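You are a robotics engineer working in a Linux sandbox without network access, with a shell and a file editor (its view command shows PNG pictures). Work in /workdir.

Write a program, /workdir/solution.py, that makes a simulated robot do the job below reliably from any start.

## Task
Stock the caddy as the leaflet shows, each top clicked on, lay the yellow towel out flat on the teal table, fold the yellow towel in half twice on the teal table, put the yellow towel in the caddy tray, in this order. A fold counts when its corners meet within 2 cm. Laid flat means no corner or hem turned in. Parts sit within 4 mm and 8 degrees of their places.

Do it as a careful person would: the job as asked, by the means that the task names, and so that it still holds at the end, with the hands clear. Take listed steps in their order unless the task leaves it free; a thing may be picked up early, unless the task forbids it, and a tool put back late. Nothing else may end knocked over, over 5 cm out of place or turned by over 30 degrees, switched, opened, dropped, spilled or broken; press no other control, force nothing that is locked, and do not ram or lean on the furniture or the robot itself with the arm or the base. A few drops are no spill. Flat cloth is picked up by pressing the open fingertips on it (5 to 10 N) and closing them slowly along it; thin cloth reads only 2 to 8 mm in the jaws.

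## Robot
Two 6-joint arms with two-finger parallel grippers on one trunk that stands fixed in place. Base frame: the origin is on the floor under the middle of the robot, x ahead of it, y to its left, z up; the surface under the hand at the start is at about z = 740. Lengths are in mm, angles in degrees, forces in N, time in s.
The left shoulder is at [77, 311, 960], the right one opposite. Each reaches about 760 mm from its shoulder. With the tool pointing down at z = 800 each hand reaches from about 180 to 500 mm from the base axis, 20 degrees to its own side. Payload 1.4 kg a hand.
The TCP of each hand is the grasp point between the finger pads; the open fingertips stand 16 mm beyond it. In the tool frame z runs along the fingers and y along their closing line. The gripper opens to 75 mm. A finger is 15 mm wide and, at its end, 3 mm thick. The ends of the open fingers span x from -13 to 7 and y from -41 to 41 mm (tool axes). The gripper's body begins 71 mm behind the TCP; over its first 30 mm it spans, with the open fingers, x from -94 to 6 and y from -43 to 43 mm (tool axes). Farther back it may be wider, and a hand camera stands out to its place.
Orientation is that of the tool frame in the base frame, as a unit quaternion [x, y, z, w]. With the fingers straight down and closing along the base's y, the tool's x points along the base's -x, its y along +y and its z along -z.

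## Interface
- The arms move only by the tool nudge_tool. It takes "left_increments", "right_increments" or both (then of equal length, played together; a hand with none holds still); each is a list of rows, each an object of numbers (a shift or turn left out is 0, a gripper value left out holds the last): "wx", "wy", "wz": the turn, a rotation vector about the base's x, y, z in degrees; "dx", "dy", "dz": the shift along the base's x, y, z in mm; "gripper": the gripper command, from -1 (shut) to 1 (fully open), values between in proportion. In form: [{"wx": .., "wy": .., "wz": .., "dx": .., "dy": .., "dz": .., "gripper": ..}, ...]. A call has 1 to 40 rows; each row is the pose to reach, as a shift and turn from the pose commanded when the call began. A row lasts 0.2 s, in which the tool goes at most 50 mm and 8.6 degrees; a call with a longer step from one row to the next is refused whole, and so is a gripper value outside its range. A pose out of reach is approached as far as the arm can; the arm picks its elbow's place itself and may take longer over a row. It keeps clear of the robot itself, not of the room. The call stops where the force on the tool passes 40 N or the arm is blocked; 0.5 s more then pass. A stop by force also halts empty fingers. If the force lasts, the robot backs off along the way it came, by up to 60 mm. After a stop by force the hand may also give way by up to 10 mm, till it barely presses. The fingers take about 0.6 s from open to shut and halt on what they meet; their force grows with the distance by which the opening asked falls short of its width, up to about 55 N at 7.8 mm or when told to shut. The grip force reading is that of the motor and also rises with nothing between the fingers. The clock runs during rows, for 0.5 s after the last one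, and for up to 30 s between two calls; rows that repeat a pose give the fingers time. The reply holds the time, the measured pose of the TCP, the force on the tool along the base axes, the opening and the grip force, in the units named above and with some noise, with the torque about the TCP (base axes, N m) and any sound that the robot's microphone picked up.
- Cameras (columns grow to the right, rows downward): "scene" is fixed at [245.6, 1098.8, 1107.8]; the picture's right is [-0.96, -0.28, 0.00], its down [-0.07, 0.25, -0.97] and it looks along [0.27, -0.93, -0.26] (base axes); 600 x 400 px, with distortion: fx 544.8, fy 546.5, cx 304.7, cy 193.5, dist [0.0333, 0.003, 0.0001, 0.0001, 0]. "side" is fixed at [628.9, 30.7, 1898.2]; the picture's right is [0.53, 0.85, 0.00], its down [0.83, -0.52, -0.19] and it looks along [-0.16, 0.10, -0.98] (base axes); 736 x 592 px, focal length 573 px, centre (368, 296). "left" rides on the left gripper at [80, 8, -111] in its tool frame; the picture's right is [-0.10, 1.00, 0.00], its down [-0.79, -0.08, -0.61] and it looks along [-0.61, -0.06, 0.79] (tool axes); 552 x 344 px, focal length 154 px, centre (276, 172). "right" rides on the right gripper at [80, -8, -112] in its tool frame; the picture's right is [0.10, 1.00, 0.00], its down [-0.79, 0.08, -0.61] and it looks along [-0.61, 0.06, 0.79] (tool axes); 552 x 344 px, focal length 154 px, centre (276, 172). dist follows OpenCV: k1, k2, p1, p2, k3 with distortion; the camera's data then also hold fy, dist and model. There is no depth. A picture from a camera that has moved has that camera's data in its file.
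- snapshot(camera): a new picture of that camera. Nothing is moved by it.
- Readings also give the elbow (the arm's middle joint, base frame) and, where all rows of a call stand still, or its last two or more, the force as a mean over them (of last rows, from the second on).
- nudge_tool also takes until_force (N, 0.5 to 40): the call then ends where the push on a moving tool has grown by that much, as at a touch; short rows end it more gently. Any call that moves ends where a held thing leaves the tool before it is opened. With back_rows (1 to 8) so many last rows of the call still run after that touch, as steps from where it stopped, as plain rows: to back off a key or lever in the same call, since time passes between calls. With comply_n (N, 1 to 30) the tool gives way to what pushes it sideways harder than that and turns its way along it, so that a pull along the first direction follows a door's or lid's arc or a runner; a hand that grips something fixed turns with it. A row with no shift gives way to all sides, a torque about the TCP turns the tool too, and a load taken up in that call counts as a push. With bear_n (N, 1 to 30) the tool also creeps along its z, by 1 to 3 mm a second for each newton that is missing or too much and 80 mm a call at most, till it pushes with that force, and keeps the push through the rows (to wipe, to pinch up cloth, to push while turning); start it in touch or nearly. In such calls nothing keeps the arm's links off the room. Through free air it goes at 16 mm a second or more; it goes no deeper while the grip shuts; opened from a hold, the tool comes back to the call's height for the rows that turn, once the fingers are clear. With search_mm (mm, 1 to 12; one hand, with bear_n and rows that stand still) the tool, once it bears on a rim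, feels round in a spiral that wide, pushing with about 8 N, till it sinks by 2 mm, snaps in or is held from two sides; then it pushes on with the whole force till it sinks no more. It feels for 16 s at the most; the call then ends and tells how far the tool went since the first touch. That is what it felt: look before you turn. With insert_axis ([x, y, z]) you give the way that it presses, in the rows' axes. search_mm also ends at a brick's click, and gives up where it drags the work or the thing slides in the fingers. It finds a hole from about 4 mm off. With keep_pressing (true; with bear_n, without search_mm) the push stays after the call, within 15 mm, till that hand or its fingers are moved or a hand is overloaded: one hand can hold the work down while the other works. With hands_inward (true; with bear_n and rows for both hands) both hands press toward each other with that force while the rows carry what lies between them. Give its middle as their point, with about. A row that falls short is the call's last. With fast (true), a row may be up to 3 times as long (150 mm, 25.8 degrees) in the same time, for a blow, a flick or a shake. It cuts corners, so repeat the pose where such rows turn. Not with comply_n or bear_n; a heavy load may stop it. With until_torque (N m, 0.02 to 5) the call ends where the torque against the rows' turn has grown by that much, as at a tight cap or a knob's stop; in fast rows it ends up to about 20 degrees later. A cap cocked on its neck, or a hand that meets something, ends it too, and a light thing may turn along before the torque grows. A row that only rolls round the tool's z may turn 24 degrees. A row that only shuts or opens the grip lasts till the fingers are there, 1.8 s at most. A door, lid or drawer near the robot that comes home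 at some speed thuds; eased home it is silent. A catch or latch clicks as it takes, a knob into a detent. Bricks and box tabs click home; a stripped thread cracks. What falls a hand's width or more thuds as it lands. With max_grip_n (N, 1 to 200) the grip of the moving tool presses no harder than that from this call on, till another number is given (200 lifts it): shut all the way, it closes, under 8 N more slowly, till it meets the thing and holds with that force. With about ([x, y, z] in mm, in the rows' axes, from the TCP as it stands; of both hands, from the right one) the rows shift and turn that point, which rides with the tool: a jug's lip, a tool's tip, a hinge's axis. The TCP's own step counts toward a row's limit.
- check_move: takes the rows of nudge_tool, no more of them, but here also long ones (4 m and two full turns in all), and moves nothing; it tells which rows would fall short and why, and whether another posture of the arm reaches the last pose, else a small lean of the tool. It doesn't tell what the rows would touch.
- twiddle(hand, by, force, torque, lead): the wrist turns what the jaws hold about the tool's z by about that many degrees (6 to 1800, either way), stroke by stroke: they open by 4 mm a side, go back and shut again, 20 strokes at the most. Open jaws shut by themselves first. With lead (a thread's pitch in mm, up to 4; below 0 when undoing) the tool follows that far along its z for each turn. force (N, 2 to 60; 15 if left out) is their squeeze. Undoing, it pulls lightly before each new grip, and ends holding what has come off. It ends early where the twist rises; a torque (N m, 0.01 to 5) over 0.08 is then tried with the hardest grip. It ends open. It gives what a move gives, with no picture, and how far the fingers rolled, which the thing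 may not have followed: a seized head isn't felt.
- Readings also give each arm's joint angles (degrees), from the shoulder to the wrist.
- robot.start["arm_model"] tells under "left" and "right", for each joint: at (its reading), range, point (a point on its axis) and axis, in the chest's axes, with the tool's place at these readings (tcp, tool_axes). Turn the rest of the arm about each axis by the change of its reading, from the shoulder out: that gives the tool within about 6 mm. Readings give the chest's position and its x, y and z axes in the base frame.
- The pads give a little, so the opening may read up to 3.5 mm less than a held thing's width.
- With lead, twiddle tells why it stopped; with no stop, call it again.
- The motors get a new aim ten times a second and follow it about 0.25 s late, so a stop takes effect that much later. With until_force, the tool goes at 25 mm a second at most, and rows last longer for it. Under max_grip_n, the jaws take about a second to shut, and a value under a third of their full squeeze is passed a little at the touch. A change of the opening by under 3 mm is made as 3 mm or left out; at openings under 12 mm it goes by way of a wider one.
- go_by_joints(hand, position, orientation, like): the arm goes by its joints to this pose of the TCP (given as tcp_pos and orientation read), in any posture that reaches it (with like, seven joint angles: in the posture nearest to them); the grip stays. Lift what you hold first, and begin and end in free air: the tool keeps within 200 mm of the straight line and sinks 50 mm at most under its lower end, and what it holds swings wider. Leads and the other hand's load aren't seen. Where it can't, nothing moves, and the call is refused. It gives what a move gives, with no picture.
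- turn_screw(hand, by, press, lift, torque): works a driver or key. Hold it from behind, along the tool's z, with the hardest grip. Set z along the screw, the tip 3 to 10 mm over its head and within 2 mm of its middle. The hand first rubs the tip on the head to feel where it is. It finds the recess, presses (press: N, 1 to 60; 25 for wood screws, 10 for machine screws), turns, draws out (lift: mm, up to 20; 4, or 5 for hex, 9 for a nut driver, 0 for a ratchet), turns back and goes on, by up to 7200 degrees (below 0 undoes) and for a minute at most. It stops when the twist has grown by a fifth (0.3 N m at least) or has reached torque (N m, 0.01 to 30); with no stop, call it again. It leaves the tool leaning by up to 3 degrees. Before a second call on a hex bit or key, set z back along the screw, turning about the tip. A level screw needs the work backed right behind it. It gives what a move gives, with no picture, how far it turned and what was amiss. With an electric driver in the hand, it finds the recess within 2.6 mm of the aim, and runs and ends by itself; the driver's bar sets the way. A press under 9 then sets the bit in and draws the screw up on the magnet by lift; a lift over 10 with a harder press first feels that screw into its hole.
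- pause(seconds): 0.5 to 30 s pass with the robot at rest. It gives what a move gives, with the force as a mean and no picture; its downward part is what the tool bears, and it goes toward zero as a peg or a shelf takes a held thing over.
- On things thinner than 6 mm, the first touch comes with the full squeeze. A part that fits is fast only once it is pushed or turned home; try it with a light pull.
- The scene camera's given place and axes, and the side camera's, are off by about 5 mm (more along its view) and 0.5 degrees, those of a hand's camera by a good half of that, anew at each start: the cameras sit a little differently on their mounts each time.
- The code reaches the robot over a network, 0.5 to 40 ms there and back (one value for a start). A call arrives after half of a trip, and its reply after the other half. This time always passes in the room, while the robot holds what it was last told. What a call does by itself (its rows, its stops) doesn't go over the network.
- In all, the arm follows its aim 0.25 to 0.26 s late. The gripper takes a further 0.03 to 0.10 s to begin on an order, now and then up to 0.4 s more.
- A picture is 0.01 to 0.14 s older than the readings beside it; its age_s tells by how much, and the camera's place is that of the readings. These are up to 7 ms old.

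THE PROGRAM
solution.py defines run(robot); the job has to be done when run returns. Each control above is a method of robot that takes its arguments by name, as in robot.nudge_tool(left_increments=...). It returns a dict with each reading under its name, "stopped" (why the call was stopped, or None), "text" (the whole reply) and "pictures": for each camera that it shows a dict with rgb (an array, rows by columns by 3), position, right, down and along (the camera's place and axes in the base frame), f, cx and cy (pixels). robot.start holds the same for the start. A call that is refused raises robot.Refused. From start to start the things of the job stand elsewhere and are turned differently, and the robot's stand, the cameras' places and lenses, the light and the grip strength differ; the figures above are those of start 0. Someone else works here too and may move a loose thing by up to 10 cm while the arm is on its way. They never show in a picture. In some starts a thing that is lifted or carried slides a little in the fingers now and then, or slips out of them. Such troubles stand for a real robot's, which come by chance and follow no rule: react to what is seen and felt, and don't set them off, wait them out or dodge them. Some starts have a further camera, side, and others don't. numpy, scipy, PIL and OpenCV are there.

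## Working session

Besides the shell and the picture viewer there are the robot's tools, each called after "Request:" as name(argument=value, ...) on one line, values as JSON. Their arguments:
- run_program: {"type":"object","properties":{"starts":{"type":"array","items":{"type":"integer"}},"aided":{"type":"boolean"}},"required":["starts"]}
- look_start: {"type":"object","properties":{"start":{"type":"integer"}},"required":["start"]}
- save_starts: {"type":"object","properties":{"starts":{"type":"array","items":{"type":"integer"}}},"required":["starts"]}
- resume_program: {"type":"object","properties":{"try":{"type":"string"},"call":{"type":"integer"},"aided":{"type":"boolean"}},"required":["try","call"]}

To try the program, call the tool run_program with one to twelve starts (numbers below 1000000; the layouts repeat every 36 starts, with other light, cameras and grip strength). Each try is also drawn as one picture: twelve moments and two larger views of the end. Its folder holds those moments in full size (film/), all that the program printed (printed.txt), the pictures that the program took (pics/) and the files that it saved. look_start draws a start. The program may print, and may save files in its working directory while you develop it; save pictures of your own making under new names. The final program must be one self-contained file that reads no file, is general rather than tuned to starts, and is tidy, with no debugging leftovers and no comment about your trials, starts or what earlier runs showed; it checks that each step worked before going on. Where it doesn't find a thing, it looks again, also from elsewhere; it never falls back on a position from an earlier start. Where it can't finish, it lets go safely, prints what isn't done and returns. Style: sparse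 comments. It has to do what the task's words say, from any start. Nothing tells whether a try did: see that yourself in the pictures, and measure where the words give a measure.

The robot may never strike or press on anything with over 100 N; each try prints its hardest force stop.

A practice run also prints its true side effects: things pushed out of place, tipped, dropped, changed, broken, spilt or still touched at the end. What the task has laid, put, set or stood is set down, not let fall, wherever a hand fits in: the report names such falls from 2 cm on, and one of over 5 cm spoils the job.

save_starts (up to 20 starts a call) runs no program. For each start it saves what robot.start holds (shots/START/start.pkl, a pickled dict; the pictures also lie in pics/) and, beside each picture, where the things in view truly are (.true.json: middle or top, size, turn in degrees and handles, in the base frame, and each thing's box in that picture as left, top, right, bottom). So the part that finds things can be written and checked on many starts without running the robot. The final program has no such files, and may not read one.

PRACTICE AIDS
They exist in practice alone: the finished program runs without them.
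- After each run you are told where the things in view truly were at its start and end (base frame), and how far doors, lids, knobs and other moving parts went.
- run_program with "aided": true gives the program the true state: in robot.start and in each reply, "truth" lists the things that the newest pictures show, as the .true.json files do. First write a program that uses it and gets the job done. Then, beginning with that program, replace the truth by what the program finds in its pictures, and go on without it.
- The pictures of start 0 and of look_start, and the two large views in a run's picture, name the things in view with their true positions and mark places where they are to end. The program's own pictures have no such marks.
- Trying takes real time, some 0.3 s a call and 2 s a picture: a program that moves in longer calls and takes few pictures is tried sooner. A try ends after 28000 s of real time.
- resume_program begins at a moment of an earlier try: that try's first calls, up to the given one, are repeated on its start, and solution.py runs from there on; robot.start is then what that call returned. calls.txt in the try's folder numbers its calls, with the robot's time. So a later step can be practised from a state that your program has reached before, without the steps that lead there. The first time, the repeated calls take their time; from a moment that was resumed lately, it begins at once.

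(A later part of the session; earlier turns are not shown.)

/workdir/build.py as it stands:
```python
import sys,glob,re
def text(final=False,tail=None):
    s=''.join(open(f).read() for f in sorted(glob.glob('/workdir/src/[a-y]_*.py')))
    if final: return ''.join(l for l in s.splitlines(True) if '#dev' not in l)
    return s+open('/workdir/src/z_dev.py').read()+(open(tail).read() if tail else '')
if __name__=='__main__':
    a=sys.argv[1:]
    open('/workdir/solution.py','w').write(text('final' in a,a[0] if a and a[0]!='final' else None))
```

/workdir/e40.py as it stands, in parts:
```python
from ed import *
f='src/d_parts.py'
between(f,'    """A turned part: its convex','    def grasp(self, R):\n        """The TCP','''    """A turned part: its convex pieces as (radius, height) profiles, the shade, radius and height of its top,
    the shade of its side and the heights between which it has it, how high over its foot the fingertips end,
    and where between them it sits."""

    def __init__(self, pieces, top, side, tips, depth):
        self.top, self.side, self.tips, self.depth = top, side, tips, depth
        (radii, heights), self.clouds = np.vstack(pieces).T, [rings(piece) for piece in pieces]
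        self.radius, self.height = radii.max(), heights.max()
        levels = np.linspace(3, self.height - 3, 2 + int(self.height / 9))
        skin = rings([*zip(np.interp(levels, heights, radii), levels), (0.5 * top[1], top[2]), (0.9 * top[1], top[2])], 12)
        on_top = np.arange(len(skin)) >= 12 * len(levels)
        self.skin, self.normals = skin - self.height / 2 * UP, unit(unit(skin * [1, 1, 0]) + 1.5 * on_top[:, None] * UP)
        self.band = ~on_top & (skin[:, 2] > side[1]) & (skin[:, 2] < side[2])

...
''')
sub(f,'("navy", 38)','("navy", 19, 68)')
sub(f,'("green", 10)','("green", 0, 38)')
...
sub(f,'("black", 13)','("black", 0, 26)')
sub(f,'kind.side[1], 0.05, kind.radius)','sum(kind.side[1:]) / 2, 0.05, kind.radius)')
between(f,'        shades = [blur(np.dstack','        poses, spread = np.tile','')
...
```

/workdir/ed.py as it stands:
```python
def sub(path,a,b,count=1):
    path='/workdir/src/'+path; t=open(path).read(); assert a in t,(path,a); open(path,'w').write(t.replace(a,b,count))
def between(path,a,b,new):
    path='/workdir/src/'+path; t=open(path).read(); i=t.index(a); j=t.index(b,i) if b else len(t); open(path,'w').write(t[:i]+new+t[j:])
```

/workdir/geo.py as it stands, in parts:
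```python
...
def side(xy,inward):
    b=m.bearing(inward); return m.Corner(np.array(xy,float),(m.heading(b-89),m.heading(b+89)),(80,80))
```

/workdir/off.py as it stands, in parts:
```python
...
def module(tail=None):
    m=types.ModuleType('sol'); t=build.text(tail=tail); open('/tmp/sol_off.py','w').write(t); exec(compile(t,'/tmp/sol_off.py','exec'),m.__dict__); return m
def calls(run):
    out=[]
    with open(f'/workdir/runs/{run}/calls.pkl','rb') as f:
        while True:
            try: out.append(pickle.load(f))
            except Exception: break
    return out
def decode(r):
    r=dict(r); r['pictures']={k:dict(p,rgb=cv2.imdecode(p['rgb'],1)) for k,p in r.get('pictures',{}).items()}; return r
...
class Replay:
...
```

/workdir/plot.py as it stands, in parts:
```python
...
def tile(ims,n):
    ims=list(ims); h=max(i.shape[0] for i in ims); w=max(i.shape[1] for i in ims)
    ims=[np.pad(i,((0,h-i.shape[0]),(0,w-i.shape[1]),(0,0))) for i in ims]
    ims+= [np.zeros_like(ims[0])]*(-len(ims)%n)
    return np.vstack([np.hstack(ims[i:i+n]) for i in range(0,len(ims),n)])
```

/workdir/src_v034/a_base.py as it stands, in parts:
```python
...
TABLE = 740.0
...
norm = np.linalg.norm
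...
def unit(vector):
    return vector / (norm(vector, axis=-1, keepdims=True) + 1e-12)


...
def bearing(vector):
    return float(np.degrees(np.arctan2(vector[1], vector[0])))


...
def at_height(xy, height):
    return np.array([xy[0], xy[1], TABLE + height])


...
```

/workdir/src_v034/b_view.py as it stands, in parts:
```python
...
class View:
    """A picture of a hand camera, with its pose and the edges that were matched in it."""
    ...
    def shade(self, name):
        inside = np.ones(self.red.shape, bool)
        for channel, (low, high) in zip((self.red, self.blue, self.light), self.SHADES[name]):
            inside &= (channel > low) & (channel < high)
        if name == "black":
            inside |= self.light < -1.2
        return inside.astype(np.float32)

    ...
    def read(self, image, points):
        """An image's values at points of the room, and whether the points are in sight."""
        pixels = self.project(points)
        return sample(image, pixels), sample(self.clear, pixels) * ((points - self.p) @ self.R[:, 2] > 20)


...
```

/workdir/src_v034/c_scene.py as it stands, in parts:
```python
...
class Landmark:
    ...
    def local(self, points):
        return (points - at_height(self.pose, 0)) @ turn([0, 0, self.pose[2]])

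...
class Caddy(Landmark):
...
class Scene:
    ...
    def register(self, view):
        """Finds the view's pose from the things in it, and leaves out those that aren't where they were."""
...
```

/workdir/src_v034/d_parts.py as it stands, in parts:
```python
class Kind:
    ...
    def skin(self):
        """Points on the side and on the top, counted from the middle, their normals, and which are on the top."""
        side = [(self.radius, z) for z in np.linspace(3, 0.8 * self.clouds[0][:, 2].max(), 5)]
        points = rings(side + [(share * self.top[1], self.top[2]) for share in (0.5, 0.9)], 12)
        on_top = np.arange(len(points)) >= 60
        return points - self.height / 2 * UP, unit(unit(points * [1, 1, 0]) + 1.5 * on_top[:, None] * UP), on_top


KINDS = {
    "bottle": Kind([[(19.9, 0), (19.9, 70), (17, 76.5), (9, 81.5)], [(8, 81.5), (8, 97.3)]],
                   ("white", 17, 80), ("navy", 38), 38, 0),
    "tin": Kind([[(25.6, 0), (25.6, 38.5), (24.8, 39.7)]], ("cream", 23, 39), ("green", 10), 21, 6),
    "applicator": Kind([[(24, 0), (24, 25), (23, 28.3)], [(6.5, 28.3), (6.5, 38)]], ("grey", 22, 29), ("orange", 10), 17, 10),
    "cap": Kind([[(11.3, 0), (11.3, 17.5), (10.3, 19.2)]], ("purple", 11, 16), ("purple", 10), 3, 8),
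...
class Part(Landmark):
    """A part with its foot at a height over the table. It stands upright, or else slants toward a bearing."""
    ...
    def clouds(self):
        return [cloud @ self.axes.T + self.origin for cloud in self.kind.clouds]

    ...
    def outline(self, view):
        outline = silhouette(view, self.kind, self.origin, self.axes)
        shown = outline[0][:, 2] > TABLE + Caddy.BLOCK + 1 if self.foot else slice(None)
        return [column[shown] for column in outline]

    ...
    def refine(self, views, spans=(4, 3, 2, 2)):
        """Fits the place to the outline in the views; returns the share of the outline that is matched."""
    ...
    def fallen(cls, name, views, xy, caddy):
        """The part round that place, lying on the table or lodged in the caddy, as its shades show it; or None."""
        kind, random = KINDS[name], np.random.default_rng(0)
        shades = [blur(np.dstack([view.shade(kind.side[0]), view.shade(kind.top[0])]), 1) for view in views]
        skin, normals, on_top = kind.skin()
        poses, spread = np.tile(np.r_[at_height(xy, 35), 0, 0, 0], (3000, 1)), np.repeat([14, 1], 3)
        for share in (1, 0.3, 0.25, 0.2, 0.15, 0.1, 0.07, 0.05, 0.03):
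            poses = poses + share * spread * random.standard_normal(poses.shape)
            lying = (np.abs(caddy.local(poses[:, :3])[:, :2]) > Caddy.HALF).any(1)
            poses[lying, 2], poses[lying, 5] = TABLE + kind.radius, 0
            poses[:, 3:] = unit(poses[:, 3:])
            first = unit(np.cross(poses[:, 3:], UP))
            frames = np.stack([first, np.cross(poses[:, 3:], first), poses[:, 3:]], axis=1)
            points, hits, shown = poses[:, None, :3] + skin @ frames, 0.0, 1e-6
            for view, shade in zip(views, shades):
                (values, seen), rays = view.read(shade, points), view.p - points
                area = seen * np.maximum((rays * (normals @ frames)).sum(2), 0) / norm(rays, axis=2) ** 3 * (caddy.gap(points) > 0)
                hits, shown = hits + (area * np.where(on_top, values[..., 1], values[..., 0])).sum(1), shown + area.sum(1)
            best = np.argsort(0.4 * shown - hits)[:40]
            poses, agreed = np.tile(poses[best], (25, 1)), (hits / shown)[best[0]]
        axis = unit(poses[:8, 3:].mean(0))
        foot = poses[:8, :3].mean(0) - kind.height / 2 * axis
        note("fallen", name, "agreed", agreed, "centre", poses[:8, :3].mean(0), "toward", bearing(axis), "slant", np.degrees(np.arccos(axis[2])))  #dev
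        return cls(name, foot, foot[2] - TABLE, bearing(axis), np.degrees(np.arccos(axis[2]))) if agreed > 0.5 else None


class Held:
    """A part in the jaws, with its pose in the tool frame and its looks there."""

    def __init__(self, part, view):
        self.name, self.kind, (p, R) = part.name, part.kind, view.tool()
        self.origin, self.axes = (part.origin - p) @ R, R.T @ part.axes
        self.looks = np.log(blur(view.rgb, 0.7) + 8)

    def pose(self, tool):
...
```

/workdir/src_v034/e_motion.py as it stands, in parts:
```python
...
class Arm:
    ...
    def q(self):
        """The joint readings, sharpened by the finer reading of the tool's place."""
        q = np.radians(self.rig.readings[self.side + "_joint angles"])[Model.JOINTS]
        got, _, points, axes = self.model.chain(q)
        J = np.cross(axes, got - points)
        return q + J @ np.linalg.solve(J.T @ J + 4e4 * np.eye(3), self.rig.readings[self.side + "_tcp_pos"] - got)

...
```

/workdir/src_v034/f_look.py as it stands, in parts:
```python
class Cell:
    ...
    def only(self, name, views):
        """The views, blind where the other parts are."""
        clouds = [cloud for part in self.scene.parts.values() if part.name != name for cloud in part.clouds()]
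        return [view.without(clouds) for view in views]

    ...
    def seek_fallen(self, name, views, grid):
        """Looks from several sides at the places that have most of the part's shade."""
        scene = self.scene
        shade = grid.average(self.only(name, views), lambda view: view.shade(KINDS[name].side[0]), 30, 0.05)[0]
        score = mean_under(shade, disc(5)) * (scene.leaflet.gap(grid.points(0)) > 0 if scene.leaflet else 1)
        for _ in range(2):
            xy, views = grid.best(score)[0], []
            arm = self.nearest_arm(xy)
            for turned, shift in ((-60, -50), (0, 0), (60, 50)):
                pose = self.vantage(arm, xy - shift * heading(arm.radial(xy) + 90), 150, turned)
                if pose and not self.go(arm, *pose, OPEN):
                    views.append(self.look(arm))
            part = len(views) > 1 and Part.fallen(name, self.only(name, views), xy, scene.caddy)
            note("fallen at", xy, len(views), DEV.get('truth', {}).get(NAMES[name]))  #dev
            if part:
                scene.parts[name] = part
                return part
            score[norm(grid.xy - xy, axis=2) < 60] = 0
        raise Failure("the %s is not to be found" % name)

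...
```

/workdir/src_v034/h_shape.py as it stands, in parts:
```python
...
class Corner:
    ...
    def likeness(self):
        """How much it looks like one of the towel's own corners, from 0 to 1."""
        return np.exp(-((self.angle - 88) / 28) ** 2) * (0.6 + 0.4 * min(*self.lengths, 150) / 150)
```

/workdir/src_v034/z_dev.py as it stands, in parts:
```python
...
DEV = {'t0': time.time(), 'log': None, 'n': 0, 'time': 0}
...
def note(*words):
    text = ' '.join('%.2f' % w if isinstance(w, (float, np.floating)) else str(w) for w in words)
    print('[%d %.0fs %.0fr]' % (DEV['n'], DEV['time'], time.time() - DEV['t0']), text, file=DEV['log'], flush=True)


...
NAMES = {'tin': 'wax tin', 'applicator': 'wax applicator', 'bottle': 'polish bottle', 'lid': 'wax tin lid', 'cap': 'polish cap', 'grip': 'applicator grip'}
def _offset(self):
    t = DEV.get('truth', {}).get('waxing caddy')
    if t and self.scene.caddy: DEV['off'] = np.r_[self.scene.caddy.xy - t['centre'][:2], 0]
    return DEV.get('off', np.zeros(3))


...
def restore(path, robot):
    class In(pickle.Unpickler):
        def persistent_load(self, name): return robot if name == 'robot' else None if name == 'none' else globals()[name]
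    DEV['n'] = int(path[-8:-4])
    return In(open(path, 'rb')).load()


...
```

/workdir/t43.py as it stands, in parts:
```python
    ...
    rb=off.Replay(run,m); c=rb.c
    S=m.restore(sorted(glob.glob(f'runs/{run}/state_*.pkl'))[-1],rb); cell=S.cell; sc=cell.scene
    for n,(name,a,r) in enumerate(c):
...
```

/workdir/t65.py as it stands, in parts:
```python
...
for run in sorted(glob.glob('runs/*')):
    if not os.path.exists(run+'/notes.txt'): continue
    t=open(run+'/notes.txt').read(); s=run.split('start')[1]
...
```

```bash
cd /workdir; cat src/c_scene.py src/e_motion.py
```

```text
TOWARD_TEAL = np.array([-1.0, 0.5, 0.5])


class Landmark:
    """Something at rest on the table, with a place (x, y, yaw) that the pictures refine."""

    SPREAD = np.array([40.0, 40.0, 1e-4])

    def __init__(self, xy, yaw=0.0):
        self.pose = np.array([xy[0], xy[1], yaw], float)
        self.first = self.pose.copy()

    @property
    def xy(self):
        return self.pose[:2].copy()

    def world(self, local):
        return np.asarray(local, float) @ turn([0, 0, self.pose[2]]).T + at_height(self.pose, 0)

    def local(self, points):
        return (points - at_height(self.pose, 0)) @ turn([0, 0, self.pose[2]])

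    def slope(self, points, gradient):
        return np.c_[gradient[:, :2], (gradient * np.cross(UP, points - at_height(self.pose, 0))).sum(1)]

    def border(self, view):
        """Points, tangents and trust along the thing's border with the teal top."""
        return np.zeros((0, 3)), np.zeros((0, 3)), np.zeros(0)

    def match(self, view, span):
        """Model points in sight, their normals, the edges found there and the trust in each."""
        points, tangents, trust = self.border(view)
        seen = view.sees(points)
        points, trust, (at, normals) = points[seen], trust[seen], view.across(points[seen], tangents[seen])
        found, size = find_edges(view.rgb, at, normals, span, TOWARD_TEAL)
        good = (size > 8) & (sample(view.teal, found + 2.5 * normals) > 0.5)
        good &= sample(view.clear, found - 3 * normals) > 0.9
        return points, normals, found, trust * good * self.accepts(view, found - 2 * normals)

    def accepts(self, view, inside):
        return sample(view.teal, inside) < 0.5


class TableEdge(Landmark):
    def __init__(self, xy, outward, length):
        super().__init__(xy)
        self.outward, self.length = np.array([*outward, 0.0]), length

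    def border(self, view):
        along = np.cross(self.outward, UP)
        points = self.world(line(-along * self.length / 2, along * self.length / 2, int(self.length / 20)))
        above = (self.world(np.zeros(3)) - view.p) @ self.outward > 15
        points = points[above & (norm(points - view.p, axis=1) < 750)]
        return points, np.tile(along, (len(points), 1)), np.full(len(points), 0.5)


class Caddy(Landmark):
    SPREAD = np.array([40.0, 40.0, np.radians(3)])
    HALF = np.array([113.0, 148.0])
    WALL, BLOCK, FLOOR = 28.5, 23.7, 8.0
    TRAY = (0, 35, FLOOR)
    WELLS = {"bottle": (72, -113, 20.8), "applicator": (0, -113, 24.8), "tin": (-72, -113, 26.8)}

    def __init__(self, xy, yaw=0.0):
        super().__init__(xy, yaw)
        self.filled = set()

    def well(self, name):
        return self.world([*self.WELLS[name][:2], self.BLOCK])

    def border(self, view):
        (x, y), eye, pieces = self.HALF, self.local(view.p)[:2], []
        for a, b, top in (((x, y), (-x, y), self.WALL), ((-x, y), (-x, -72), self.WALL),
                          ((-x, -84), (-x, -y), self.BLOCK), ((-x, -y), (x, -y), self.BLOCK),
                          ((x, -y), (x, -84), self.BLOCK), ((x, -72), (x, y), self.WALL)):
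            along, count = unit(np.subtract(b, a)), int(norm(np.subtract(b, a)) / 10)
            height = 0.0 if (eye - a) @ [along[1], -along[0]] > 0 else top
            pieces.append((line((*a, height), (*b, height), count, 0.04), np.tile([*along, 0], (count, 1)),
                           np.full(count, 1.0 if height else 0.3)))
        points, tangents, trust = (np.concatenate(column) for column in zip(*pieces))
        return self.world(points), tangents @ turn([0, 0, self.pose[2]]).T, trust

    def accepts(self, view, inside):
        return sample(view.wood, inside) > 0.5

    def gap(self, points):
        local = self.local(points)
        block = (np.abs(local) - [*self.HALF, self.BLOCK + 1]).max(-1)
        aside = np.abs(local - self.TRAY)[..., :2].max(-1)
        solid = np.minimum(block, np.maximum(aside - 113, local[..., 2] - self.WALL - 1.5))
        return np.maximum(solid, np.minimum(102 - aside, local[..., 2] - self.FLOOR))

    def match(self, view, span):
        matches = [super().match(view, span)]
        for name, (_, _, radius) in self.WELLS.items():
            if span <= 3 and name not in self.filled and norm(self.well(name) - view.p) < 420:
                rim = rings([(radius, 0)], 24)
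                rim = rim[view.sees(rim + self.well(name))]
                at, normals = view.across(rim + self.well(name), np.cross(UP, rim) / radius)
                found, size = find_edges(view.rgb, at, normals, span, np.full(3, 1 / 3))
                good = (size > 8) & (sample(view.wood, found + 2 * normals) > 0.5)
                matches.append((rim + self.well(name), normals, found, 1.0 * good))
        return tuple(np.concatenate(column) for column in zip(*matches))

    def refine(self, views):
        for span in (8, 6, 4, 3, 2):
            H, g = np.diag([0.01, 0.01, 10.0]), np.zeros(3)
            for view in views:
                match = self.match(view, span)
                miss, weight, gradient, _ = equations(view, *match, 0.3 * span)
                J = self.slope(match[0], gradient)
                H, g = H + J.T @ (J * weight[:, None]), g + J.T @ (weight * miss)
            self.pose -= np.linalg.solve(H, g)
        self.first = self.pose.copy()

    @classmethod
    def search(cls, views, yaws=(0,)):
        grid = Grid((120, -400), (800, 800), 4)
        wood, teal = (grid.average(views, pick, 22)[0] for pick in (lambda v: v.wood, lambda v: v.teal))
        patch, found = grid.patch(220), []
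        for yaw in yaws:
            beyond = (np.abs(patch @ np.array([heading(yaw), heading(yaw + 90)]).T) - cls.HALF).max(2)
            score = mean_under(wood - teal, beyond < 0) + 0.5 * mean_under(teal - wood, (beyond >= 0) & (beyond < 30))
            found.append((*grid.best(score), yaw))
        xy, score, yaw = max(found, key=lambda item: item[1])
        return cls(xy, np.radians(yaw)) if score > 0.25 else None


def support(view, match, within=1.2):
    """How many of a match's points lie on an edge, and how many were in sight."""
    points, normals, found, trust = match
    miss = np.abs(((view.project(points) - found) * normals).sum(1))
    return int(((trust > 0) & (miss < within)).sum()), len(points)


def equations(view, points, normals, found, trust, scale=0.6):
    miss = ((view.project(points) - found) * normals).sum(1)
    gradient = view.gradient(points, normals)
    by_camera = np.c_[-gradient, np.cross(gradient, points - view.p)]
    return miss, trust / (scale ** 2 + miss ** 2), gradient, by_camera


class Scene:
    """What is known of the table, kept in step with the arms' calibration by a bundle adjustment."""

    def __init__(self, models):
        self.models, self.views, self.kept = list(models), [], 0
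        self.caddy, self.edges, self.parts = None, {}, {}
        self.leaflet, self.towel = None, None
        self.columns, self.covariance = {}, None
        self.random = np.random.default_rng(0)

    def landmarks(self):
        return [self.caddy, *self.edges.values(), *(part for part in self.parts.values() if part.foot == 0)]

    def obstacles(self, *but):
        things = [Trunk, self.caddy, self.leaflet, self.towel, *self.parts.values()]
        return [thing for thing in things if thing is not None and thing not in but]

    def doubt(self, view):
        """The covariance of the view's pose against the caddy."""
        if self.covariance is None:
            spread = view.slope * view.model.SPREAD
            return spread @ spread.T + np.diag([20.0, 20.0, 0, 0, 0, 0]) ** 2 + view.slack
        anchor = self.caddy if self.caddy in self.columns else self.views[0].marks[0][0]
        J = np.zeros((6, len(self.covariance)))
        J[:, self.columns[view.model]] = view.slope
        J[:2, self.columns[anchor]] = -np.eye(3)[:2]
        return J @ self.covariance @ J.T + view.slack

    def scatter(self, view, doubt):
        """Tries many poses for a view whose pose is still far off, and keeps the best."""
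        points, tangents, _ = (np.concatenate(c) for c in zip(*(m.border(view) for m in self.landmarks())))
        seen = view.sees(points)
        if seen.sum() < 15:
            return
        normals, offsets = view.across(points[seen], tangents[seen])[1], points[seen] - view.p
        root, mean, spread = np.linalg.cholesky(doubt), np.zeros(6), 1.3 * np.eye(6)
        for sigma in (5, 4, 3, 2, 1.5, 1.2):
            teal, draws = blur(view.teal, sigma), mean + self.random.standard_normal((500, 6)) @ spread.T
            moves = draws @ root.T
            frames = np.array([turn(move[3:]) @ view.R for move in moves])
            at = view.pixels((offsets - moves[:, None, :3]) @ frames)
            score = (sample(teal, at + 1.5 * sigma * normals) - sample(teal, at - 1.5 * sigma * normals)).sum(1)
            elite = draws[np.argsort(0.3 * (draws ** 2).sum(1) - score)[:30]]
            mean, spread = elite.mean(0), np.linalg.cholesky(1.5 * np.cov(elite.T) + 1e-3 * np.eye(6))
        view.play = root @ mean
        view.place()

    def register(self, view):
        """Finds the view's pose from the things in it, and leaves out those that aren't where they were."""
        doubt = 2 * self.doubt(view)
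        blur_px = view.focal * np.sqrt(np.trace(doubt[3:, 3:]) + np.trace(doubt[:3, :3]) / 300 ** 2)
        if blur_px > 3.5:
            self.scatter(view, doubt)
        landmarks, firmness = self.landmarks(), np.linalg.inv(doubt)
        for span in (6, 4, 3, 3, 2, 2)[0 if blur_px > 3.5 else 2:]:
            matches = [landmark.match(view, span) for landmark in landmarks]
            joined = [np.concatenate(column) for column in zip(*matches)]
            for _ in range(2):
                miss, weight, _, J = equations(view, *joined, 0.3 * span)
                view.play = view.play - np.linalg.solve(J.T @ (J * weight[:, None]) + firmness,
                                                        J.T @ (weight * miss) + firmness @ view.play)
                view.place()
        view.marks = []
        for landmark, match in zip(landmarks, matches):
            self.mark(view, landmark, match)

    @staticmethod
    def mark(view, landmark, match):
        hits, count = support(view, match)
        if hits >= max(6, 0.4 * count):
            good = match[3] > 0
            view.marks.append((landmark, landmark.local(match[0][good]), *(item[good] for item in match[1:])))

    def add(self, view):
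        self.register(view)
        if view.marks:
            self.views.append(view)
            del self.views[self.kept:max(self.kept, len(self.views) - 24)]
            for old in self.views[:-9] if self.kept else ():
                old.forget()
            self.adjust()

    def adjust(self, rounds=2):
        landmarks = list({id(mark[0]): mark[0] for view in self.views for mark in view.marks}.values())
        blocks = ([(m, "errors", m.MEAN, np.diag(m.SPREAD ** -2.0)) for m in self.models]
                  + [(m, "pose", m.first, np.diag(m.SPREAD ** -2.0)) for m in landmarks]
                  + [(v, "play", np.zeros(6), np.linalg.inv(v.slack)) for v in self.views])
        ends = np.cumsum([len(block[2]) for block in blocks])
        columns = {block[0]: np.arange(end - len(block[2]), end) for block, end in zip(blocks, ends)}
        for _ in range(rounds):
            H, g = np.zeros((ends[-1], ends[-1])), np.zeros(ends[-1])

            def include(where, J, weight, miss):
                H[np.ix_(where, where)] += J.T @ (J * weight[:, None])
                g[where] += J.T @ (weight * miss)

            for owner, name, mean, firmness in blocks:
                H[np.ix_(columns[owner], columns[owner])] += firmness
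                g[columns[owner]] += firmness @ (getattr(owner, name) - mean)
            for model in self.models:
                if model.fingers is not None:
                    shift, axes = model.eye()
                    J = axes.T @ np.c_[-np.eye(3), np.cross(np.eye(3), shift).T]
                    include(columns[model][6:12], J, np.array([4.0, 4.0, 1.0]), -shift @ axes - model.fingers)
            for view in self.views:
                for landmark, local, normals, found, trust in view.marks:
                    points = landmark.world(local)
                    miss, weight, gradient, J = equations(view, points, normals, found, trust)
                    include(np.r_[columns[view.model], columns[landmark], columns[view]],
                            np.c_[J @ view.slope, landmark.slope(points, gradient), J], weight, miss)
            scale = np.diag(H) ** -0.5
            covariance = scale[:, None] * np.linalg.inv(H * np.outer(scale, scale)) * scale
            step = covariance @ g
            for owner, name, _, _ in blocks:
                setattr(owner, name, getattr(owner, name) - step[columns[owner]])
            for view in self.views:
                view.place()
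        self.columns, self.covariance = columns, covariance

    def find_table(self, views):
        """The near and the side edges of the teal top."""
        grid = Grid((40, -1100), (1000, 1100), 3)
        teal, seen = grid.average(views, lambda view: view.teal, 0, 0.02)

        def rise(axis, sign, part):
            inner, outer = np.roll(teal, -4 * sign, axis), np.roll(seen - teal, 4 * sign, axis)
            score = blur((inner * outer * part).sum(1 - axis)[:, None], 1.5)[12:-12, 0]
            return grid.low[axis] + grid.step * (12 + np.argmax(score)), score.max() * grid.step

        near, length = rise(0, 1, grid.xy[..., 0] < self.caddy.xy[0])
        if length > 120:
            self.edges["near"] = TableEdge((near, self.caddy.xy[1] - 300), (-1, 0), 1300)
        for name, sign in (("right", 1), ("left", -1)):
            y, length = rise(1, sign, sign * (self.caddy.xy[1] - grid.xy[..., 1]) > 200)
            if length > 150:
                self.edges[name] = TableEdge((near + 330, y), (0, -sign), 600)


def clearance(poses, opening, obstacles, held=None, table=True):
    points = hand_points(opening)
    if held:
        points = np.vstack([points, held.kind.clouds[0][::3] @ held.axes.T + held.origin])
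    points = np.array([p + points @ R.T for p, R in poses])
    wrist = points[:, (hand_points(opening)[:, 2] < -30).nonzero()[0], 2].min() - TABLE
    return min([wrist] * table + [obstacle.gap(points).min() for obstacle in obstacles])


def apart(first, second):
    return norm(first[:, None] - second, axis=2).min()


def glide(start, end, count):
    """Even steps from one (place, attitude, opening) to another."""
    swing = turn_of(end[1] @ start[1].T)
    return [(start[0] + t * (end[0] - start[0]), turn(t * swing) @ start[1], start[2] + t * (end[2] - start[2]))
            for t in np.linspace(0, 1, count + 1)[1:]]


def rows_for(start, end, pace):
    return max(norm(end[0] - start[0]) / pace, np.degrees(norm(turn_of(end[1] @ start[1].T))) / 8, 1)


class Step:
    """A pose to go to, the opening to have there and the force to push with; pace is in mm a row."""

    def __init__(self, p, R, opening=None, force=None, pace=45.0, rows=1):
        self.p, self.R, self.opening = np.array(p, float), R, opening
        self.force, self.pace, self.rows = force, pace, rows


class Arm:
    def __init__(self, rig, side):
        self.rig, self.side = rig, side
        self.sign = 1 if side == "left" else -1
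        self.model = Model(rig.robot.start, side)
        self.aim = self.model.chain(self.q)[:2]
        self.asked, self.held = OPEN, None

    @property
    def q(self):
        """The joint readings, sharpened by the finer reading of the tool's place."""
        q = np.radians(self.rig.readings[self.side + "_joint angles"])[Model.JOINTS]
        got, _, points, axes = self.model.chain(q)
        J = np.cross(axes, got - points)
        return q + J @ np.linalg.solve(J.T @ J + 4e4 * np.eye(3), self.rig.readings[self.side + "_tcp_pos"] - got)

    @property
    def width(self):
        return self.rig.readings[self.side + "_grip_width"]

    @property
    def force(self):
        return np.array(self.rig.readings[self.side + "_contact_force"])

    def pose(self):
        return self.model.tool(self.q)

    def radial(self, xy):
        return bearing(np.asarray(xy)[:2] - self.model.base[:2])

    def trust_readings(self):
        """Counts the next move from where the hand is, so that it makes up for the joints' lag."""
        self.aim = self.model.chain(self.q)[:2]

    def move(self, *steps, **options):
        return self.rig.move({self: steps}, **options)

    def arc(self, start, end, count=None):
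        """Poses from one to another, swinging round the arm's base."""
        base, polar = self.model.base[:2], []
        for p, R in (start, end):
            angle = self.radial(p)
            polar.append((np.array([norm(p[:2] - base), angle, p[2]]), turn(-np.radians(angle) * UP) @ R))
        (a, first), (b, last) = polar
        rolls = [np.radians(wrap(bearing(R[:, 1]) - 90)) for R in (first, last)]
        first, last = turn(-rolls[0] * UP) @ first, turn(-rolls[1] * UP) @ last
        count = count or int(np.ceil(max(norm(end[0] - start[0]) / 85, abs(rolls[1] - rolls[0]) / 0.25, 1)))
        poses = []
        for t in np.linspace(0, 1, count + 1)[1:]:
            radius, angle, z = a + t * (b - a)
            yaw = np.radians(angle) + rolls[0] + t * (rolls[1] - rolls[0])
            poses.append((np.r_[base + radius * heading(angle), z],
                          turn(yaw * UP) @ turn(t * turn_of(last @ first.T)) @ first))
        return poses

    def within_reach(self, p, R, pull=0.0, bend=35.0):
        inward = -np.r_[heading(self.radial(p)), 0]
        pull = min(pull, max(norm((p - self.model.base)[:2]) - 260, 0))
        for shift in (0, 15, 30, 50, 75, 100, 140, -20, -40):
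            if self.model.reaches(p + (pull + shift) * inward, R, bend):
                return p + (pull + shift) * inward
        return None

    def swung(self, R, xy, degrees):
        """The attitude with its fingers swung away from the arm's base."""
        return swung(R, heading(self.radial(xy)), degrees)

    def raised(self, p, R, height, pull):
        for frame, degrees in itertools.product((R, attitude(bearing(R[:, 1]) - 90)), (0, 15, 30)):
            frame = self.swung(frame, p, degrees)
            place = self.within_reach(np.r_[p[:2], height], frame, pull)
            if place is not None:
                return place, frame
        return None

    def route(self, p, R, obstacles, opening=None):
        """Steps up, over and down to a pose, as low as the obstacles allow."""
        start, options = self.pose(), []
        width = self.width if self.held else max(self.width, opening or 0)
        for pull, rise in [(pull, rise) for pull in (0, 70, 140) for rise in (0, 20, 40, 65, 95, 130)]:
            height = max(start[0][2], p[2]) + rise
            ends = [self.raised(*pose, height, pull) for pose in (start, (p, R))]
            if None in ends:
                continue
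            poses = [ends[0], *self.arc(*ends), (p, R)]
            dense = [ends[0], *self.arc(*ends, 4 * len(poses)), *((at, R) for at in line(ends[1][0], p, 5)[1:3])]
            room = min(clearance(dense, width, obstacles, self.held), 14)
            options.append((room - 0.01 * len(options), poses))
            if room == 14:
                break
        room, poses = max(options, key=lambda option: option[0], default=(-1, None))
        note("route room", room, len(options)) if room < 13 else None  #dev
        if room < min(clearance([start], width, obstacles, self.held) - 8, 0) or poses is None:
            raise Failure("no free way for the %s hand" % self.side)
        if norm(poses[0][0] - start[0]) < 1 and np.allclose(poses[0][1], start[1]):
            poses = poses[1:]
        if len(poses) > 1 and norm(poses[-2][0] - p) < 1 and np.allclose(poses[-2][1], R):
            poses = poses[:-1]
        pace = 35 if self.held else 45
        return [Step(*pose, None if k == 0 and len(poses) > 1 else opening, pace=pace) for k, pose in enumerate(poses)]

    def settle(self, p, R, within=1.0, tries=2):
        for _ in range(tries):
            at, frame = self.pose()
            if norm(at - p) < within and norm(turn_of(R @ frame.T)) < 0.01:
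                break
            self.trust_readings()
            self.move(Step(p, R))

    def snap(self):
        if self.q[2] < np.radians(50):
            self.rig.call("pause", seconds=1.5)
        picture = self.rig.call("snapshot", camera=self.side)["pictures"][self.side]
        return View(self.model, self.q, self.width, picture)


class Rig:
    def __init__(self, robot):
        self.robot, self.readings, self.heard = robot, dict(robot.start), ""
        self.left, self.right = self.arms = [Arm(self, "left"), Arm(self, "right")]

    def call(self, name, **arguments):
        reply = getattr(self.robot, name)(**arguments)
        self.readings.update(reply)
        self.heard += str(reply.get("heard", ""))
        return reply

    def move(self, plans, rest=1, **options):
        """Plays the arms' steps side by side. Returns why it stopped short, or None."""
        tracks = {arm: [(*arm.aim, arm.asked)] for arm in plans}
        for steps in zip(*plans.values()):
            legs = [(track[-1], (*arm.model.command(step.p, step.R, step.force),
                                 track[-1][2] if step.opening is None else step.opening))
                    for (arm, track), step in zip(tracks.items(), steps)]
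            count = np.ceil(max(max(rows_for(*leg, step.pace), step.rows) for step, leg in zip(steps, legs)))
            for track, leg in zip(tracks.values(), legs):
                track += glide(*leg, int(count))
        return self.play({arm: arm.model.attainable(track[1:]) for arm, track in tracks.items()}, rest, options)

    def play(self, tracks, rest, options):
        tracks, setbacks = {arm: track + track[-1:] * rest for arm, track in tracks.items()}, 0
        while any(tracks.values()):
            chunks = {arm: [(*arm.aim, arm.asked)] for arm in tracks}
            for items in zip(*tracks.values()):
                count = np.ceil(max(rows_for(chunk[-1], item, 48) - 0.01 for chunk, item in zip(chunks.values(), items)))
                for chunk, item in zip(chunks.values(), items):
                    chunk += glide(chunk[-1], item, int(count))
            rows = {arm.side + "_increments": [self.row(arm, *item) for item in chunk[1:41]] for arm, chunk in chunks.items()}
            reply = self.call("nudge_tool", **rows, **options)
            short = dict(re.findall(r"(left|right) hand out of reach.*?row (\d+)", reply["text"]))
            played = min(map(int, short.values()), default=40)
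            for arm, chunk in chunks.items():
                p, R, arm.asked = chunk[:played + 1][-1]
                arm.aim, tracks[arm] = (p, R), chunk[played + 1:][2 * len(short):] or chunk[played + 1:][-1:]
                if arm.side in short or reply["stopped"]:
                    arm.trust_readings()
            setbacks += bool(short)
            note("short", [l[60:] for l in reply["text"].splitlines() if "out of reach" in l]) if short else None  #dev
            if reply["stopped"] or setbacks > 4:
                note("stopped:", reply["stopped"])  #dev
                return reply["stopped"] or "out of reach"
        return None

    @staticmethod
    def row(arm, p, R, opening):
        values = [*(p - arm.aim[0]), *np.degrees(turn_of(R @ arm.aim[1].T)), np.clip(2 * opening / OPEN - 1, -1, 1)]
        return dict(zip(("dx", "dy", "dz", "wx", "wy", "wz", "gripper"), map(float, values)))

    def swing(self, goals, opening=None):
        """Takes hands that are clear of the table's things to their poses."""
        starts = {arm: arm.pose() for arm in goals}
        count = max(len(arm.arc(starts[arm], goal)) for arm, goal in goals.items())
        for arm in goals:
            arm.trust_readings()
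        return self.move({arm: [Step(p, R, opening) for p, R in arm.arc(starts[arm], goal, count)]
                          for arm, goal in goals.items()})
```

```bash
cd /workdir; python3 - <<'E'
t=open('e40.py').read()
t=t.replace("f='src/d_parts.py'","f='d_parts.py'")
t=t.replace('''the shade of its side and the heights between which it has it, how high over its foot the fingertips end,
    and where between them it sits."""''','''the shade and height of its side, how high over its foot the fingertips end, where between them it sits,
    and the heights between which its side has that shade."""''')
t=t.replace('top, side, tips, depth):\n        self.top','top, side, tips, depth, band=(0, 40)):\n        self.top')
t=t.replace('(skin[:, 2] > side[1]) & (skin[:, 2] < side[2])','(skin[:, 2] > band[0]) & (skin[:, 2] < band[1])')
t='\n'.join(l for l in t.split('\n') if not (l.startswith("sub(f,'(\"") or 'kind.side[1], 0.05' in l))
t+='''
sub(f,'("navy", 38), 38, 0)','("navy", 38), 38, 0, (19, 68))')
sub(f,'("orange", 10), 17, 10)','("orange", 10), 17, 10, (0, 20))')
'''
open('e40.py','w').write(t)
E
python3 e40.py
cat > t68.py <<'E'
from off import *
import sys,re,time,glob,os
m=module()
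def view_at(s,c,k):
    r=decode(c[k][2]); side=c[k][1]['camera']
    for j in range(k-3,k+1): s.rig.readings.update({a:b for a,b in c[j][2].items() if a!='pictures'})
    arm=getattr(s.cell,side); v=m.View(arm.model,arm.q,arm.width,r['pictures'][side]); s.scene.register(v); return v
for d in sorted(glob.glob('runs/034*')):
    run=os.path.basename(d); L=open(d+'/notes.txt').read().splitlines(); c=None
    for l in L:
        if 'fallen at' in l:
            stop=int(l[1:].split()[0]); c=c or calls(run)
            st=[f for f in sorted(glob.glob(d+'/state_*.pkl')) if int(f[-8:-4])>=stop]
            if not st: continue
            r=Replay(run,m); s=m.restore(st[0],r)
            ks=[k for k in range(stop,0,-1) if c[k][0]=='snapshot'][:3]
            views=[view_at(s,c,k) for k in ks]
            tr=eval(l[l.index('{'):]); name={v:k for k,v in m.NAMES.items()}[tr['name']]
            xy=np.array([float(x) for x in l[l.index('at [')+4:l.index(']',20)].split()])
            m.DEV['truth']={t['name']:t for t in c[stop][2]['truth']}
            print(run,name,'true',np.array(tr['centre'])+m._offset(s.cell),tr['yaw'],tr['tilt']); t=time.time()
            m.Part.fallen(name,s.cell.only(name,views),xy,s.scene.caddy); print(time.time()-t)
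E
python3 t68.py
```

```text
034_start112 bottle true [549.2 151.4 791. ] -21.0 32
[58 0s 2r] fallen bottle agreed 0.74 centre [556.  157.7 791.2] toward 117.70 slant 18.62
1.5555663108825684
034_start112 bottle true [483.3 114.5 766. ] -177.0 82
[90 0s 3r] fallen bottle agreed 0.69 centre [486.6 112.3 759.9] toward 94.37 slant 90.00
1.3554959297180176
034_start120 bottle true [431.2 -31.3 759. ] 47.0 91
[66 0s 5r] fallen bottle agreed 0.73 centre [432.1 -31.6 759.9] toward -47.34 slant 90.00
1.335883617401123
034_start120 bottle true [392.3  -6.3 759. ] -5.0 91
[103 0s 7r] fallen bottle agreed 0.75 centre [389.9  -7.  759.9] toward -96.74 slant 90.00
1.2864186763763428
034_start120 bottle true [338.1  -0.4 760. ] -32.0 90
[159 0s 8r] fallen bottle agreed 0.66 centre [339.1   2.4 759.9] toward 58.50 slant 90.00
1.2222416400909424
034_start123 bottle true [313.7 -45.1 760. ] -29.0 90
[62 0s 10r] fallen bottle agreed 0.67 centre [314.9 -43.5 759.9] toward 61.95 slant 90.00
1.4455976486206055
034_start127 tin true [350.5 191.7 778. ] 13.0 34
[172 0s 11r] fallen tin agreed 0.00 centre [712.8 327.8 765.6] toward 5.91 slant 90.00
0.7732160091400146
034_start127 tin true [350.5 191.7 778. ] 13.0 34
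[172 0s 12r] fallen tin agreed 0.78 centre [347.7 188.8 779.4] toward -156.94 slant 25.95
0.7963685989379883
034_start146 tin true [293.2  48.5 780. ] 67.0 55
[184 0s 13r] fallen tin agreed 0.71 centre [292.4  52.  784.3] toward 126.70 slant 50.83
0.756375789642334
034_start149 bottle true [326.7  40.2 761. ] 109.0 89
[62 0s 15r] fallen bottle agreed 0.69 centre [327.2  42.6 759.9] toward -160.30 slant 90.00
1.351816177368164
```

```bash
cd /workdir; cat > e41.py <<'E'
from ed import *
f='d_parts.py'
between(f,'        kind, random = KINDS[name], np.random','class Held:','''        kind, random, spread = KINDS[name], np.random.default_rng(0), np.repeat([14, 1], 3)

        def fit(pose, shares):
            poses = np.tile(pose, (3000 if shares[0] == 1 else 1000, 1))
            for share in shares:
                poses = poses + share * spread * random.standard_normal(poses.shape)
                lying = (np.abs(caddy.local(poses[:, :3])[:, :2]) > Caddy.HALF).any(1)
                poses[lying, 2], poses[lying, 5] = TABLE + kind.radius, 0
                poses[:, 3:] = unit(poses[:, 3:])
                hits, shown = kind.shown(views, poses[:, :3], poses[:, 3:], caddy)
                best = np.argsort(0.4 * shown - hits)[:40]
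                poses = np.tile(poses[best], (25, 1))
            note("fit", 1e4 * (hits - 0.4 * shown)[best[0]], (hits / shown)[best[0]], poses[:8].mean(0))  #dev
            return (hits - 0.4 * shown)[best[0]], (hits / shown)[best[0]], poses[:8].mean(0)

        shares = (1, 0.3, 0.25, 0.2, 0.15, 0.1, 0.07, 0.05, 0.03)
        first = fit(np.r_[at_height(xy, 35), 0, 0, 0], shares)
        _, agreed, pose = max(first, fit(first[2] * np.repeat([1, -1], 3), shares[2:]), key=lambda item: item[0])
        axis = unit(pose[3:])
        foot = pose[:3] - kind.height / 2 * axis
        note("fallen", name, "agreed", agreed, "centre", pose[:3], "toward", bearing(axis), "slant", np.degrees(np.arccos(axis[2])))  #dev
        return cls(name, foot, foot[2] - TABLE, bearing(axis), np.degrees(np.arccos(axis[2]))) if agreed > 0.5 else None


''')
E
python3 e41.py; python3 t68.py
```

```text
034_start112 bottle true [549.2 151.4 791. ] -21.0 32
[58 0s 2r] fit 6.37 0.74 [556.  157.7 791.2  -0.1   0.3   0.9]
[58 0s 3r] fit 0.10 0.41 [561.1 158.  771.2   0.1  -0.1  -1. ]
[58 0s 3r] fallen bottle agreed 0.74 centre [556.  157.7 791.2] toward 117.70 slant 18.62
2.364374876022339
034_start112 bottle true [483.3 114.5 766. ] -177.0 82
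[90 0s 4r] fit 5.37 0.69 [486.6 112.3 759.9  -0.1   1.    0. ]
[90 0s 5r] fit 4.07 0.64 [489.5 101.9 759.9   0.1  -1.    0. ]
[90 0s 5r] fallen bottle agreed 0.69 centre [486.6 112.3 759.9] toward 94.37 slant 90.00
2.281940221786499
034_start120 bottle true [431.2 -31.3 759. ] 47.0 91
[66 0s 7r] fit 6.72 0.73 [432.1 -31.6 759.9   0.7  -0.7   0. ]
[66 0s 8r] fit 5.74 0.68 [423.4 -21.6 759.9  -0.7   0.7   0. ]
[66 0s 8r] fallen bottle agreed 0.73 centre [432.1 -31.6 759.9] toward -47.34 slant 90.00
2.25490140914917
034_start120 bottle true [392.3  -6.3 759. ] -5.0 91
[103 0s 9r] fit 7.53 0.75 [389.9  -7.  759.9  -0.1  -1.    0. ]
[103 0s 10r] fit 5.09 0.67 [391.6   4.2 759.9   0.2   1.    0. ]
[103 0s 10r] fallen bottle agreed 0.75 centre [389.9  -7.  759.9] toward -96.74 slant 90.00
2.169851303100586
034_start120 bottle true [338.1  -0.4 760. ] -32.0 90
[159 0s 12r] fit 5.20 0.66 [339.1   2.4 759.9   0.5   0.9   0. ]
[159 0s 13r] fit 4.73 0.65 [330.4  -9.8 759.9  -0.5  -0.9   0. ]
[159 0s 13r] fallen bottle agreed 0.66 centre [339.1   2.4 759.9] toward 58.50 slant 90.00
2.280428647994995
034_start123 bottle true [313.7 -45.1 760. ] -29.0 90
[62 0s 15r] fit 5.42 0.67 [314.9 -43.5 759.9   0.5   0.9   0. ]
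[62 0s 15r] fit 5.15 0.64 [305.1 -53.5 759.9  -0.4  -0.9   0. ]
[62 0s 15r] fallen bottle agreed 0.67 centre [314.9 -43.5 759.9] toward 61.95 slant 90.00
2.3813931941986084
034_start127 tin true [350.5 191.7 778. ] 13.0 34
[172 0s 16r] fit -1.62 0.00 [712.8 327.8 765.6   1.    0.1   0. ]
[172 0s 17r] fit -1.76 0.00 [719.2 337.9 765.6   0.8  -0.6   0. ]
[172 0s 17r] fallen tin agreed 0.00 centre [712.8 327.8 765.6] toward 5.91 slant 90.00
1.2746291160583496
034_start127 tin true [350.5 191.7 778. ] 13.0 34
[172 0s 18r] fit 4.91 0.78 [347.7 188.8 779.4  -0.4  -0.2   0.9]
[172 0s 19r] fit 0.31 0.52 [350.7 190.2 770.7   0.3   0.1  -0.9]
[172 0s 19r] fallen tin agreed 0.78 centre [347.7 188.8 779.4] toward -156.94 slant 25.95
1.2906115055084229
034_start146 tin true [293.2  48.5 780. ] 67.0 55
[184 0s 20r] fit 4.56 0.71 [292.4  52.  784.3  -0.5   0.6   0.6]
[184 0s 20r] fit 1.38 0.65 [295.9  47.8 776.4   0.4  -0.6  -0.7]
[184 0s 20r] fallen tin agreed 0.71 centre [292.4  52.  784.3] toward 126.70 slant 50.83
1.2188127040863037
034_start149 bottle true [326.7  40.2 761. ] 109.0 89
[62 0s 22r] fit 4.97 0.69 [327.2  42.6 759.9  -0.9  -0.3   0. ]
[62 0s 23r] fit 4.91 0.71 [327.4  40.2 759.9   0.9   0.3   0. ]
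[62 0s 23r] fallen bottle agreed 0.69 centre [327.2  42.6 759.9] toward -160.30 slant 90.00
2.076887845993042
```

```bash
cd /workdir; cat > e42.py <<'E'
from ed import *
f='d_parts.py'
between(f,'            note("fit", 1e4','class Held:','''            axis = unit(poses[:8, 3:].mean(0))
            foot = poses[:8, :3].mean(0) - kind.height / 2 * axis
            part, agreed = cls(name, foot, foot[2] - TABLE, bearing(axis), np.degrees(np.arccos(axis[2]))), (hits / shown)[best[0]]
            matched = part.refine(views)
            note("fit", 1e4 * (hits - 0.4 * shown)[best[0]], "agreed", agreed, "matched", matched, part.origin - foot, "centre", part.origin + kind.height / 2 * axis, part.toward, np.degrees(np.arccos(axis[2])))  #dev
            return (hits - 0.4 * shown)[best[0]] * matched, agreed, poses[0], part

        shares = (1, 0.3, 0.25, 0.2, 0.15, 0.1, 0.07, 0.05, 0.03)
        first = fit(np.r_[at_height(xy, 35), 0, 0, 0], shares)
        _, agreed, _, part = max(first, fit(first[2] * np.repeat([1, -1], 3), shares[2:]), key=lambda item: item[0])
        return part if agreed > 0.5 else None


''')
sub(f,'''> TABLE + Caddy.BLOCK + 1 if self.foot else''','''> TABLE + Caddy.BLOCK + 1 if self.foot and self.axes[2, 2] > 0.1 else''')
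E
python3 e42.py; python3 t68.py
```

```text
034_start112 bottle true [549.2 151.4 791. ] -21.0 32
[58 0s 2r] fit 6.37 agreed 0.74 matched 0.61 [-1.1 -0.7  0. ] centre [555.  157.  791.2] 117.70 18.62
[58 0s 3r] fit 0.05 agreed 0.40 matched 0.40 [-1.4 -1.3  0. ] centre [556.5 156.6 772.5] -63.82 163.36
2.374150514602661
034_start112 bottle true [483.3 114.5 766. ] -177.0 82
[90 0s 4r] fit 5.37 agreed 0.69 matched 0.56 [-1.2  0.7  0. ] centre [485.4 113.  759.9] 94.37 90.00
[90 0s 5r] fit 4.07 agreed 0.64 matched 0.39 [-0.7 -2.7  0. ] centre [488.8  99.2 759.9] -84.00 90.00
2.275771141052246
034_start120 bottle true [431.2 -31.3 759. ] 47.0 91
[66 0s 7r] fit 6.72 agreed 0.73 matched 0.84 [-0.9  0.1  0. ] centre [431.3 -31.5 759.9] -47.34 90.00
[66 0s 8r] fit 5.74 agreed 0.68 matched 0.38 [-2.6  1.8  0. ] centre [420.7 -19.7 759.9] 134.39 90.00
2.2867214679718018
034_start120 bottle true [392.3  -6.3 759. ] -5.0 91
[103 0s 9r] fit 7.53 agreed 0.75 matched 0.83 [2.  0.9 0. ] centre [391.9  -6.2 759.9] -96.74 90.00
[103 0s 10r] fit 5.09 agreed 0.67 matched 0.51 [ 1.3 -3.1  0. ] centre [392.9   1.  759.9] 80.47 90.00
2.2641258239746094
034_start120 bottle true [338.1  -0.4 760. ] -32.0 90
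[159 0s 12r] fit 5.20 agreed 0.66 matched 0.72 [-0.7 -1.5  0. ] centre [338.4   0.8 759.9] 58.50 90.00
[159 0s 13r] fit 4.74 agreed 0.65 matched 0.35 [-0.4 -2.8  0. ] centre [330.  -12.8 759.9] -120.89 90.00
2.3321032524108887
034_start123 bottle true [313.7 -45.1 760. ] -29.0 90
[62 0s 15r] fit 5.42 agreed 0.67 matched 0.82 [-0.3  0.2  0. ] centre [314.6 -43.3 759.9] 61.95 90.00
[62 0s 16r] fit 5.16 agreed 0.64 matched 0.32 [ 2.7 -1.6  0. ] centre [307.7 -55.1 759.9] -116.21 90.00
2.3251423835754395
034_start127 tin true [350.5 191.7 778. ] 13.0 34
[172 0s 17r] fit -1.62 agreed 0.00 matched 0.21 [-0.4 -2.4  0. ] centre [712.3 325.4 765.6] 5.91 90.00
[172 0s 17r] fit -1.77 agreed 0.00 matched 0.26 [-0.9 -1.7  0. ] centre [720.3 327.8 765.6] -41.57 90.00
1.2866096496582031
034_start127 tin true [350.5 191.7 778. ] 13.0 34
[172 0s 18r] fit 4.91 agreed 0.78 matched 0.71 [1.5 0.8 0. ] centre [349.2 189.6 779.4] -156.94 25.95
[172 0s 19r] fit 0.31 agreed 0.53 matched 0.72 [-0.4 -0.1  0. ] centre [350.2 190.3 771.1] 21.94 158.72
1.3297936916351318
034_start146 tin true [293.2  48.5 780. ] 67.0 55
[184 0s 20r] fit 4.56 agreed 0.71 matched 0.58 [ 0.5 -2.6  0. ] centre [292.9  49.3 784.3] 126.70 50.83
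[184 0s 20r] fit 1.38 agreed 0.66 matched 0.65 [-2.4 -0.6  0. ] centre [293.3  47.5 776.6] -53.38 138.03
1.3293778896331787
034_start149 bottle true [326.7  40.2 761. ] 109.0 89
[62 0s 23r] fit 4.97 agreed 0.69 matched 0.49 [-2.1 -2.8  0. ] centre [325.1  39.8 759.9] -160.30 90.00
[62 0s 23r] fit 4.90 agreed 0.71 matched 0.79 [-0.4 -0.6  0. ] centre [327.1  39.6 759.9] 18.52 90.00
2.315483331680298
```

```bash
cd /workdir; cat > t69.py <<'E'
from off import *
import sys,re,time,glob,os
m=module()
def view_at(s,c,k):
    r=decode(c[k][2]); side=c[k][1]['camera']
    for j in range(k-3,k+1): s.rig.readings.update({a:b for a,b in c[j][2].items() if a!='pictures'})
    arm=getattr(s.cell,side); v=m.View(arm.model,arm.q,arm.width,r['pictures'][side]); s.scene.register(v); return v
res={}
for d in sorted(glob.glob('runs/034*')+glob.glob('runs/033*')):
    run=os.path.basename(d); L=open(d+'/notes.txt').read().splitlines(); c=None
    for l in L:
        if '] placed ' in l:
            stop=int(l[1:].split()[0]); c=c or calls(run); name=l.split('placed ')[1].split()[0]
            st=[f for f in sorted(glob.glob(d+'/state_*.pkl')) if int(f[-8:-4])>=stop]
            if not st: continue
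            class R: pass
            s=m.restore(st[0],R())
            if name not in s.scene.parts: continue
            v=view_at(s,c,stop); p=s.scene.parts[name]; p=m.Part(name,p.xy,p.foot)
            others=[cl for k,q in s.scene.parts.items() if k!=name and m.norm(q.xy-p.xy)<10 and q.foot>p.foot for cl in q.clouds()]
            lk=p.likeness(v,s.scene.caddy)
            res.setdefault(name,[]).append((round(float(lk),2),float(l.split('placed ')[1].split()[1]),run[2:]))
for k,v in res.items(): print(k,sorted(v)[:7],'...',sorted(v)[-1],len(v))
E
time python3 t69.py
```

```text
Traceback (most recent call last):
  File "/workdir/t69.py", line 19, in <module>
    v=view_at(s,c,stop); p=s.scene.parts[name]; p=m.Part(name,p.xy,p.foot)
  File "/workdir/t69.py", line 7, in view_at
    arm=getattr(s.cell,side); v=m.View(arm.model,arm.q,arm.width,r['pictures'][side]); s.scene.register(v); return v
                                                                                       ~~~~~~~~~~~~~~~~^^^
  File "/tmp/sol_off.py", line 656, in register
    matches = [landmark.match(view, span) for landmark in landmarks]
               ~~~~~~~~~~~~~~^^^^^^^^^^^^
  File "/tmp/sol_off.py", line 840, in match
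    points, normals, trust = self.outline(view)
                             ~~~~~~~~~~~~^^^^^^
  File "/tmp/sol_off.py", line 835, in outline
    outline = silhouette(view, self.kind, self.origin, self.axes)
                                                       ^^^^^^^^^
AttributeError: 'Part' object has no attribute 'axes'

real	0m0.341s
user	0m0.286s
sys	0m0.048s
```

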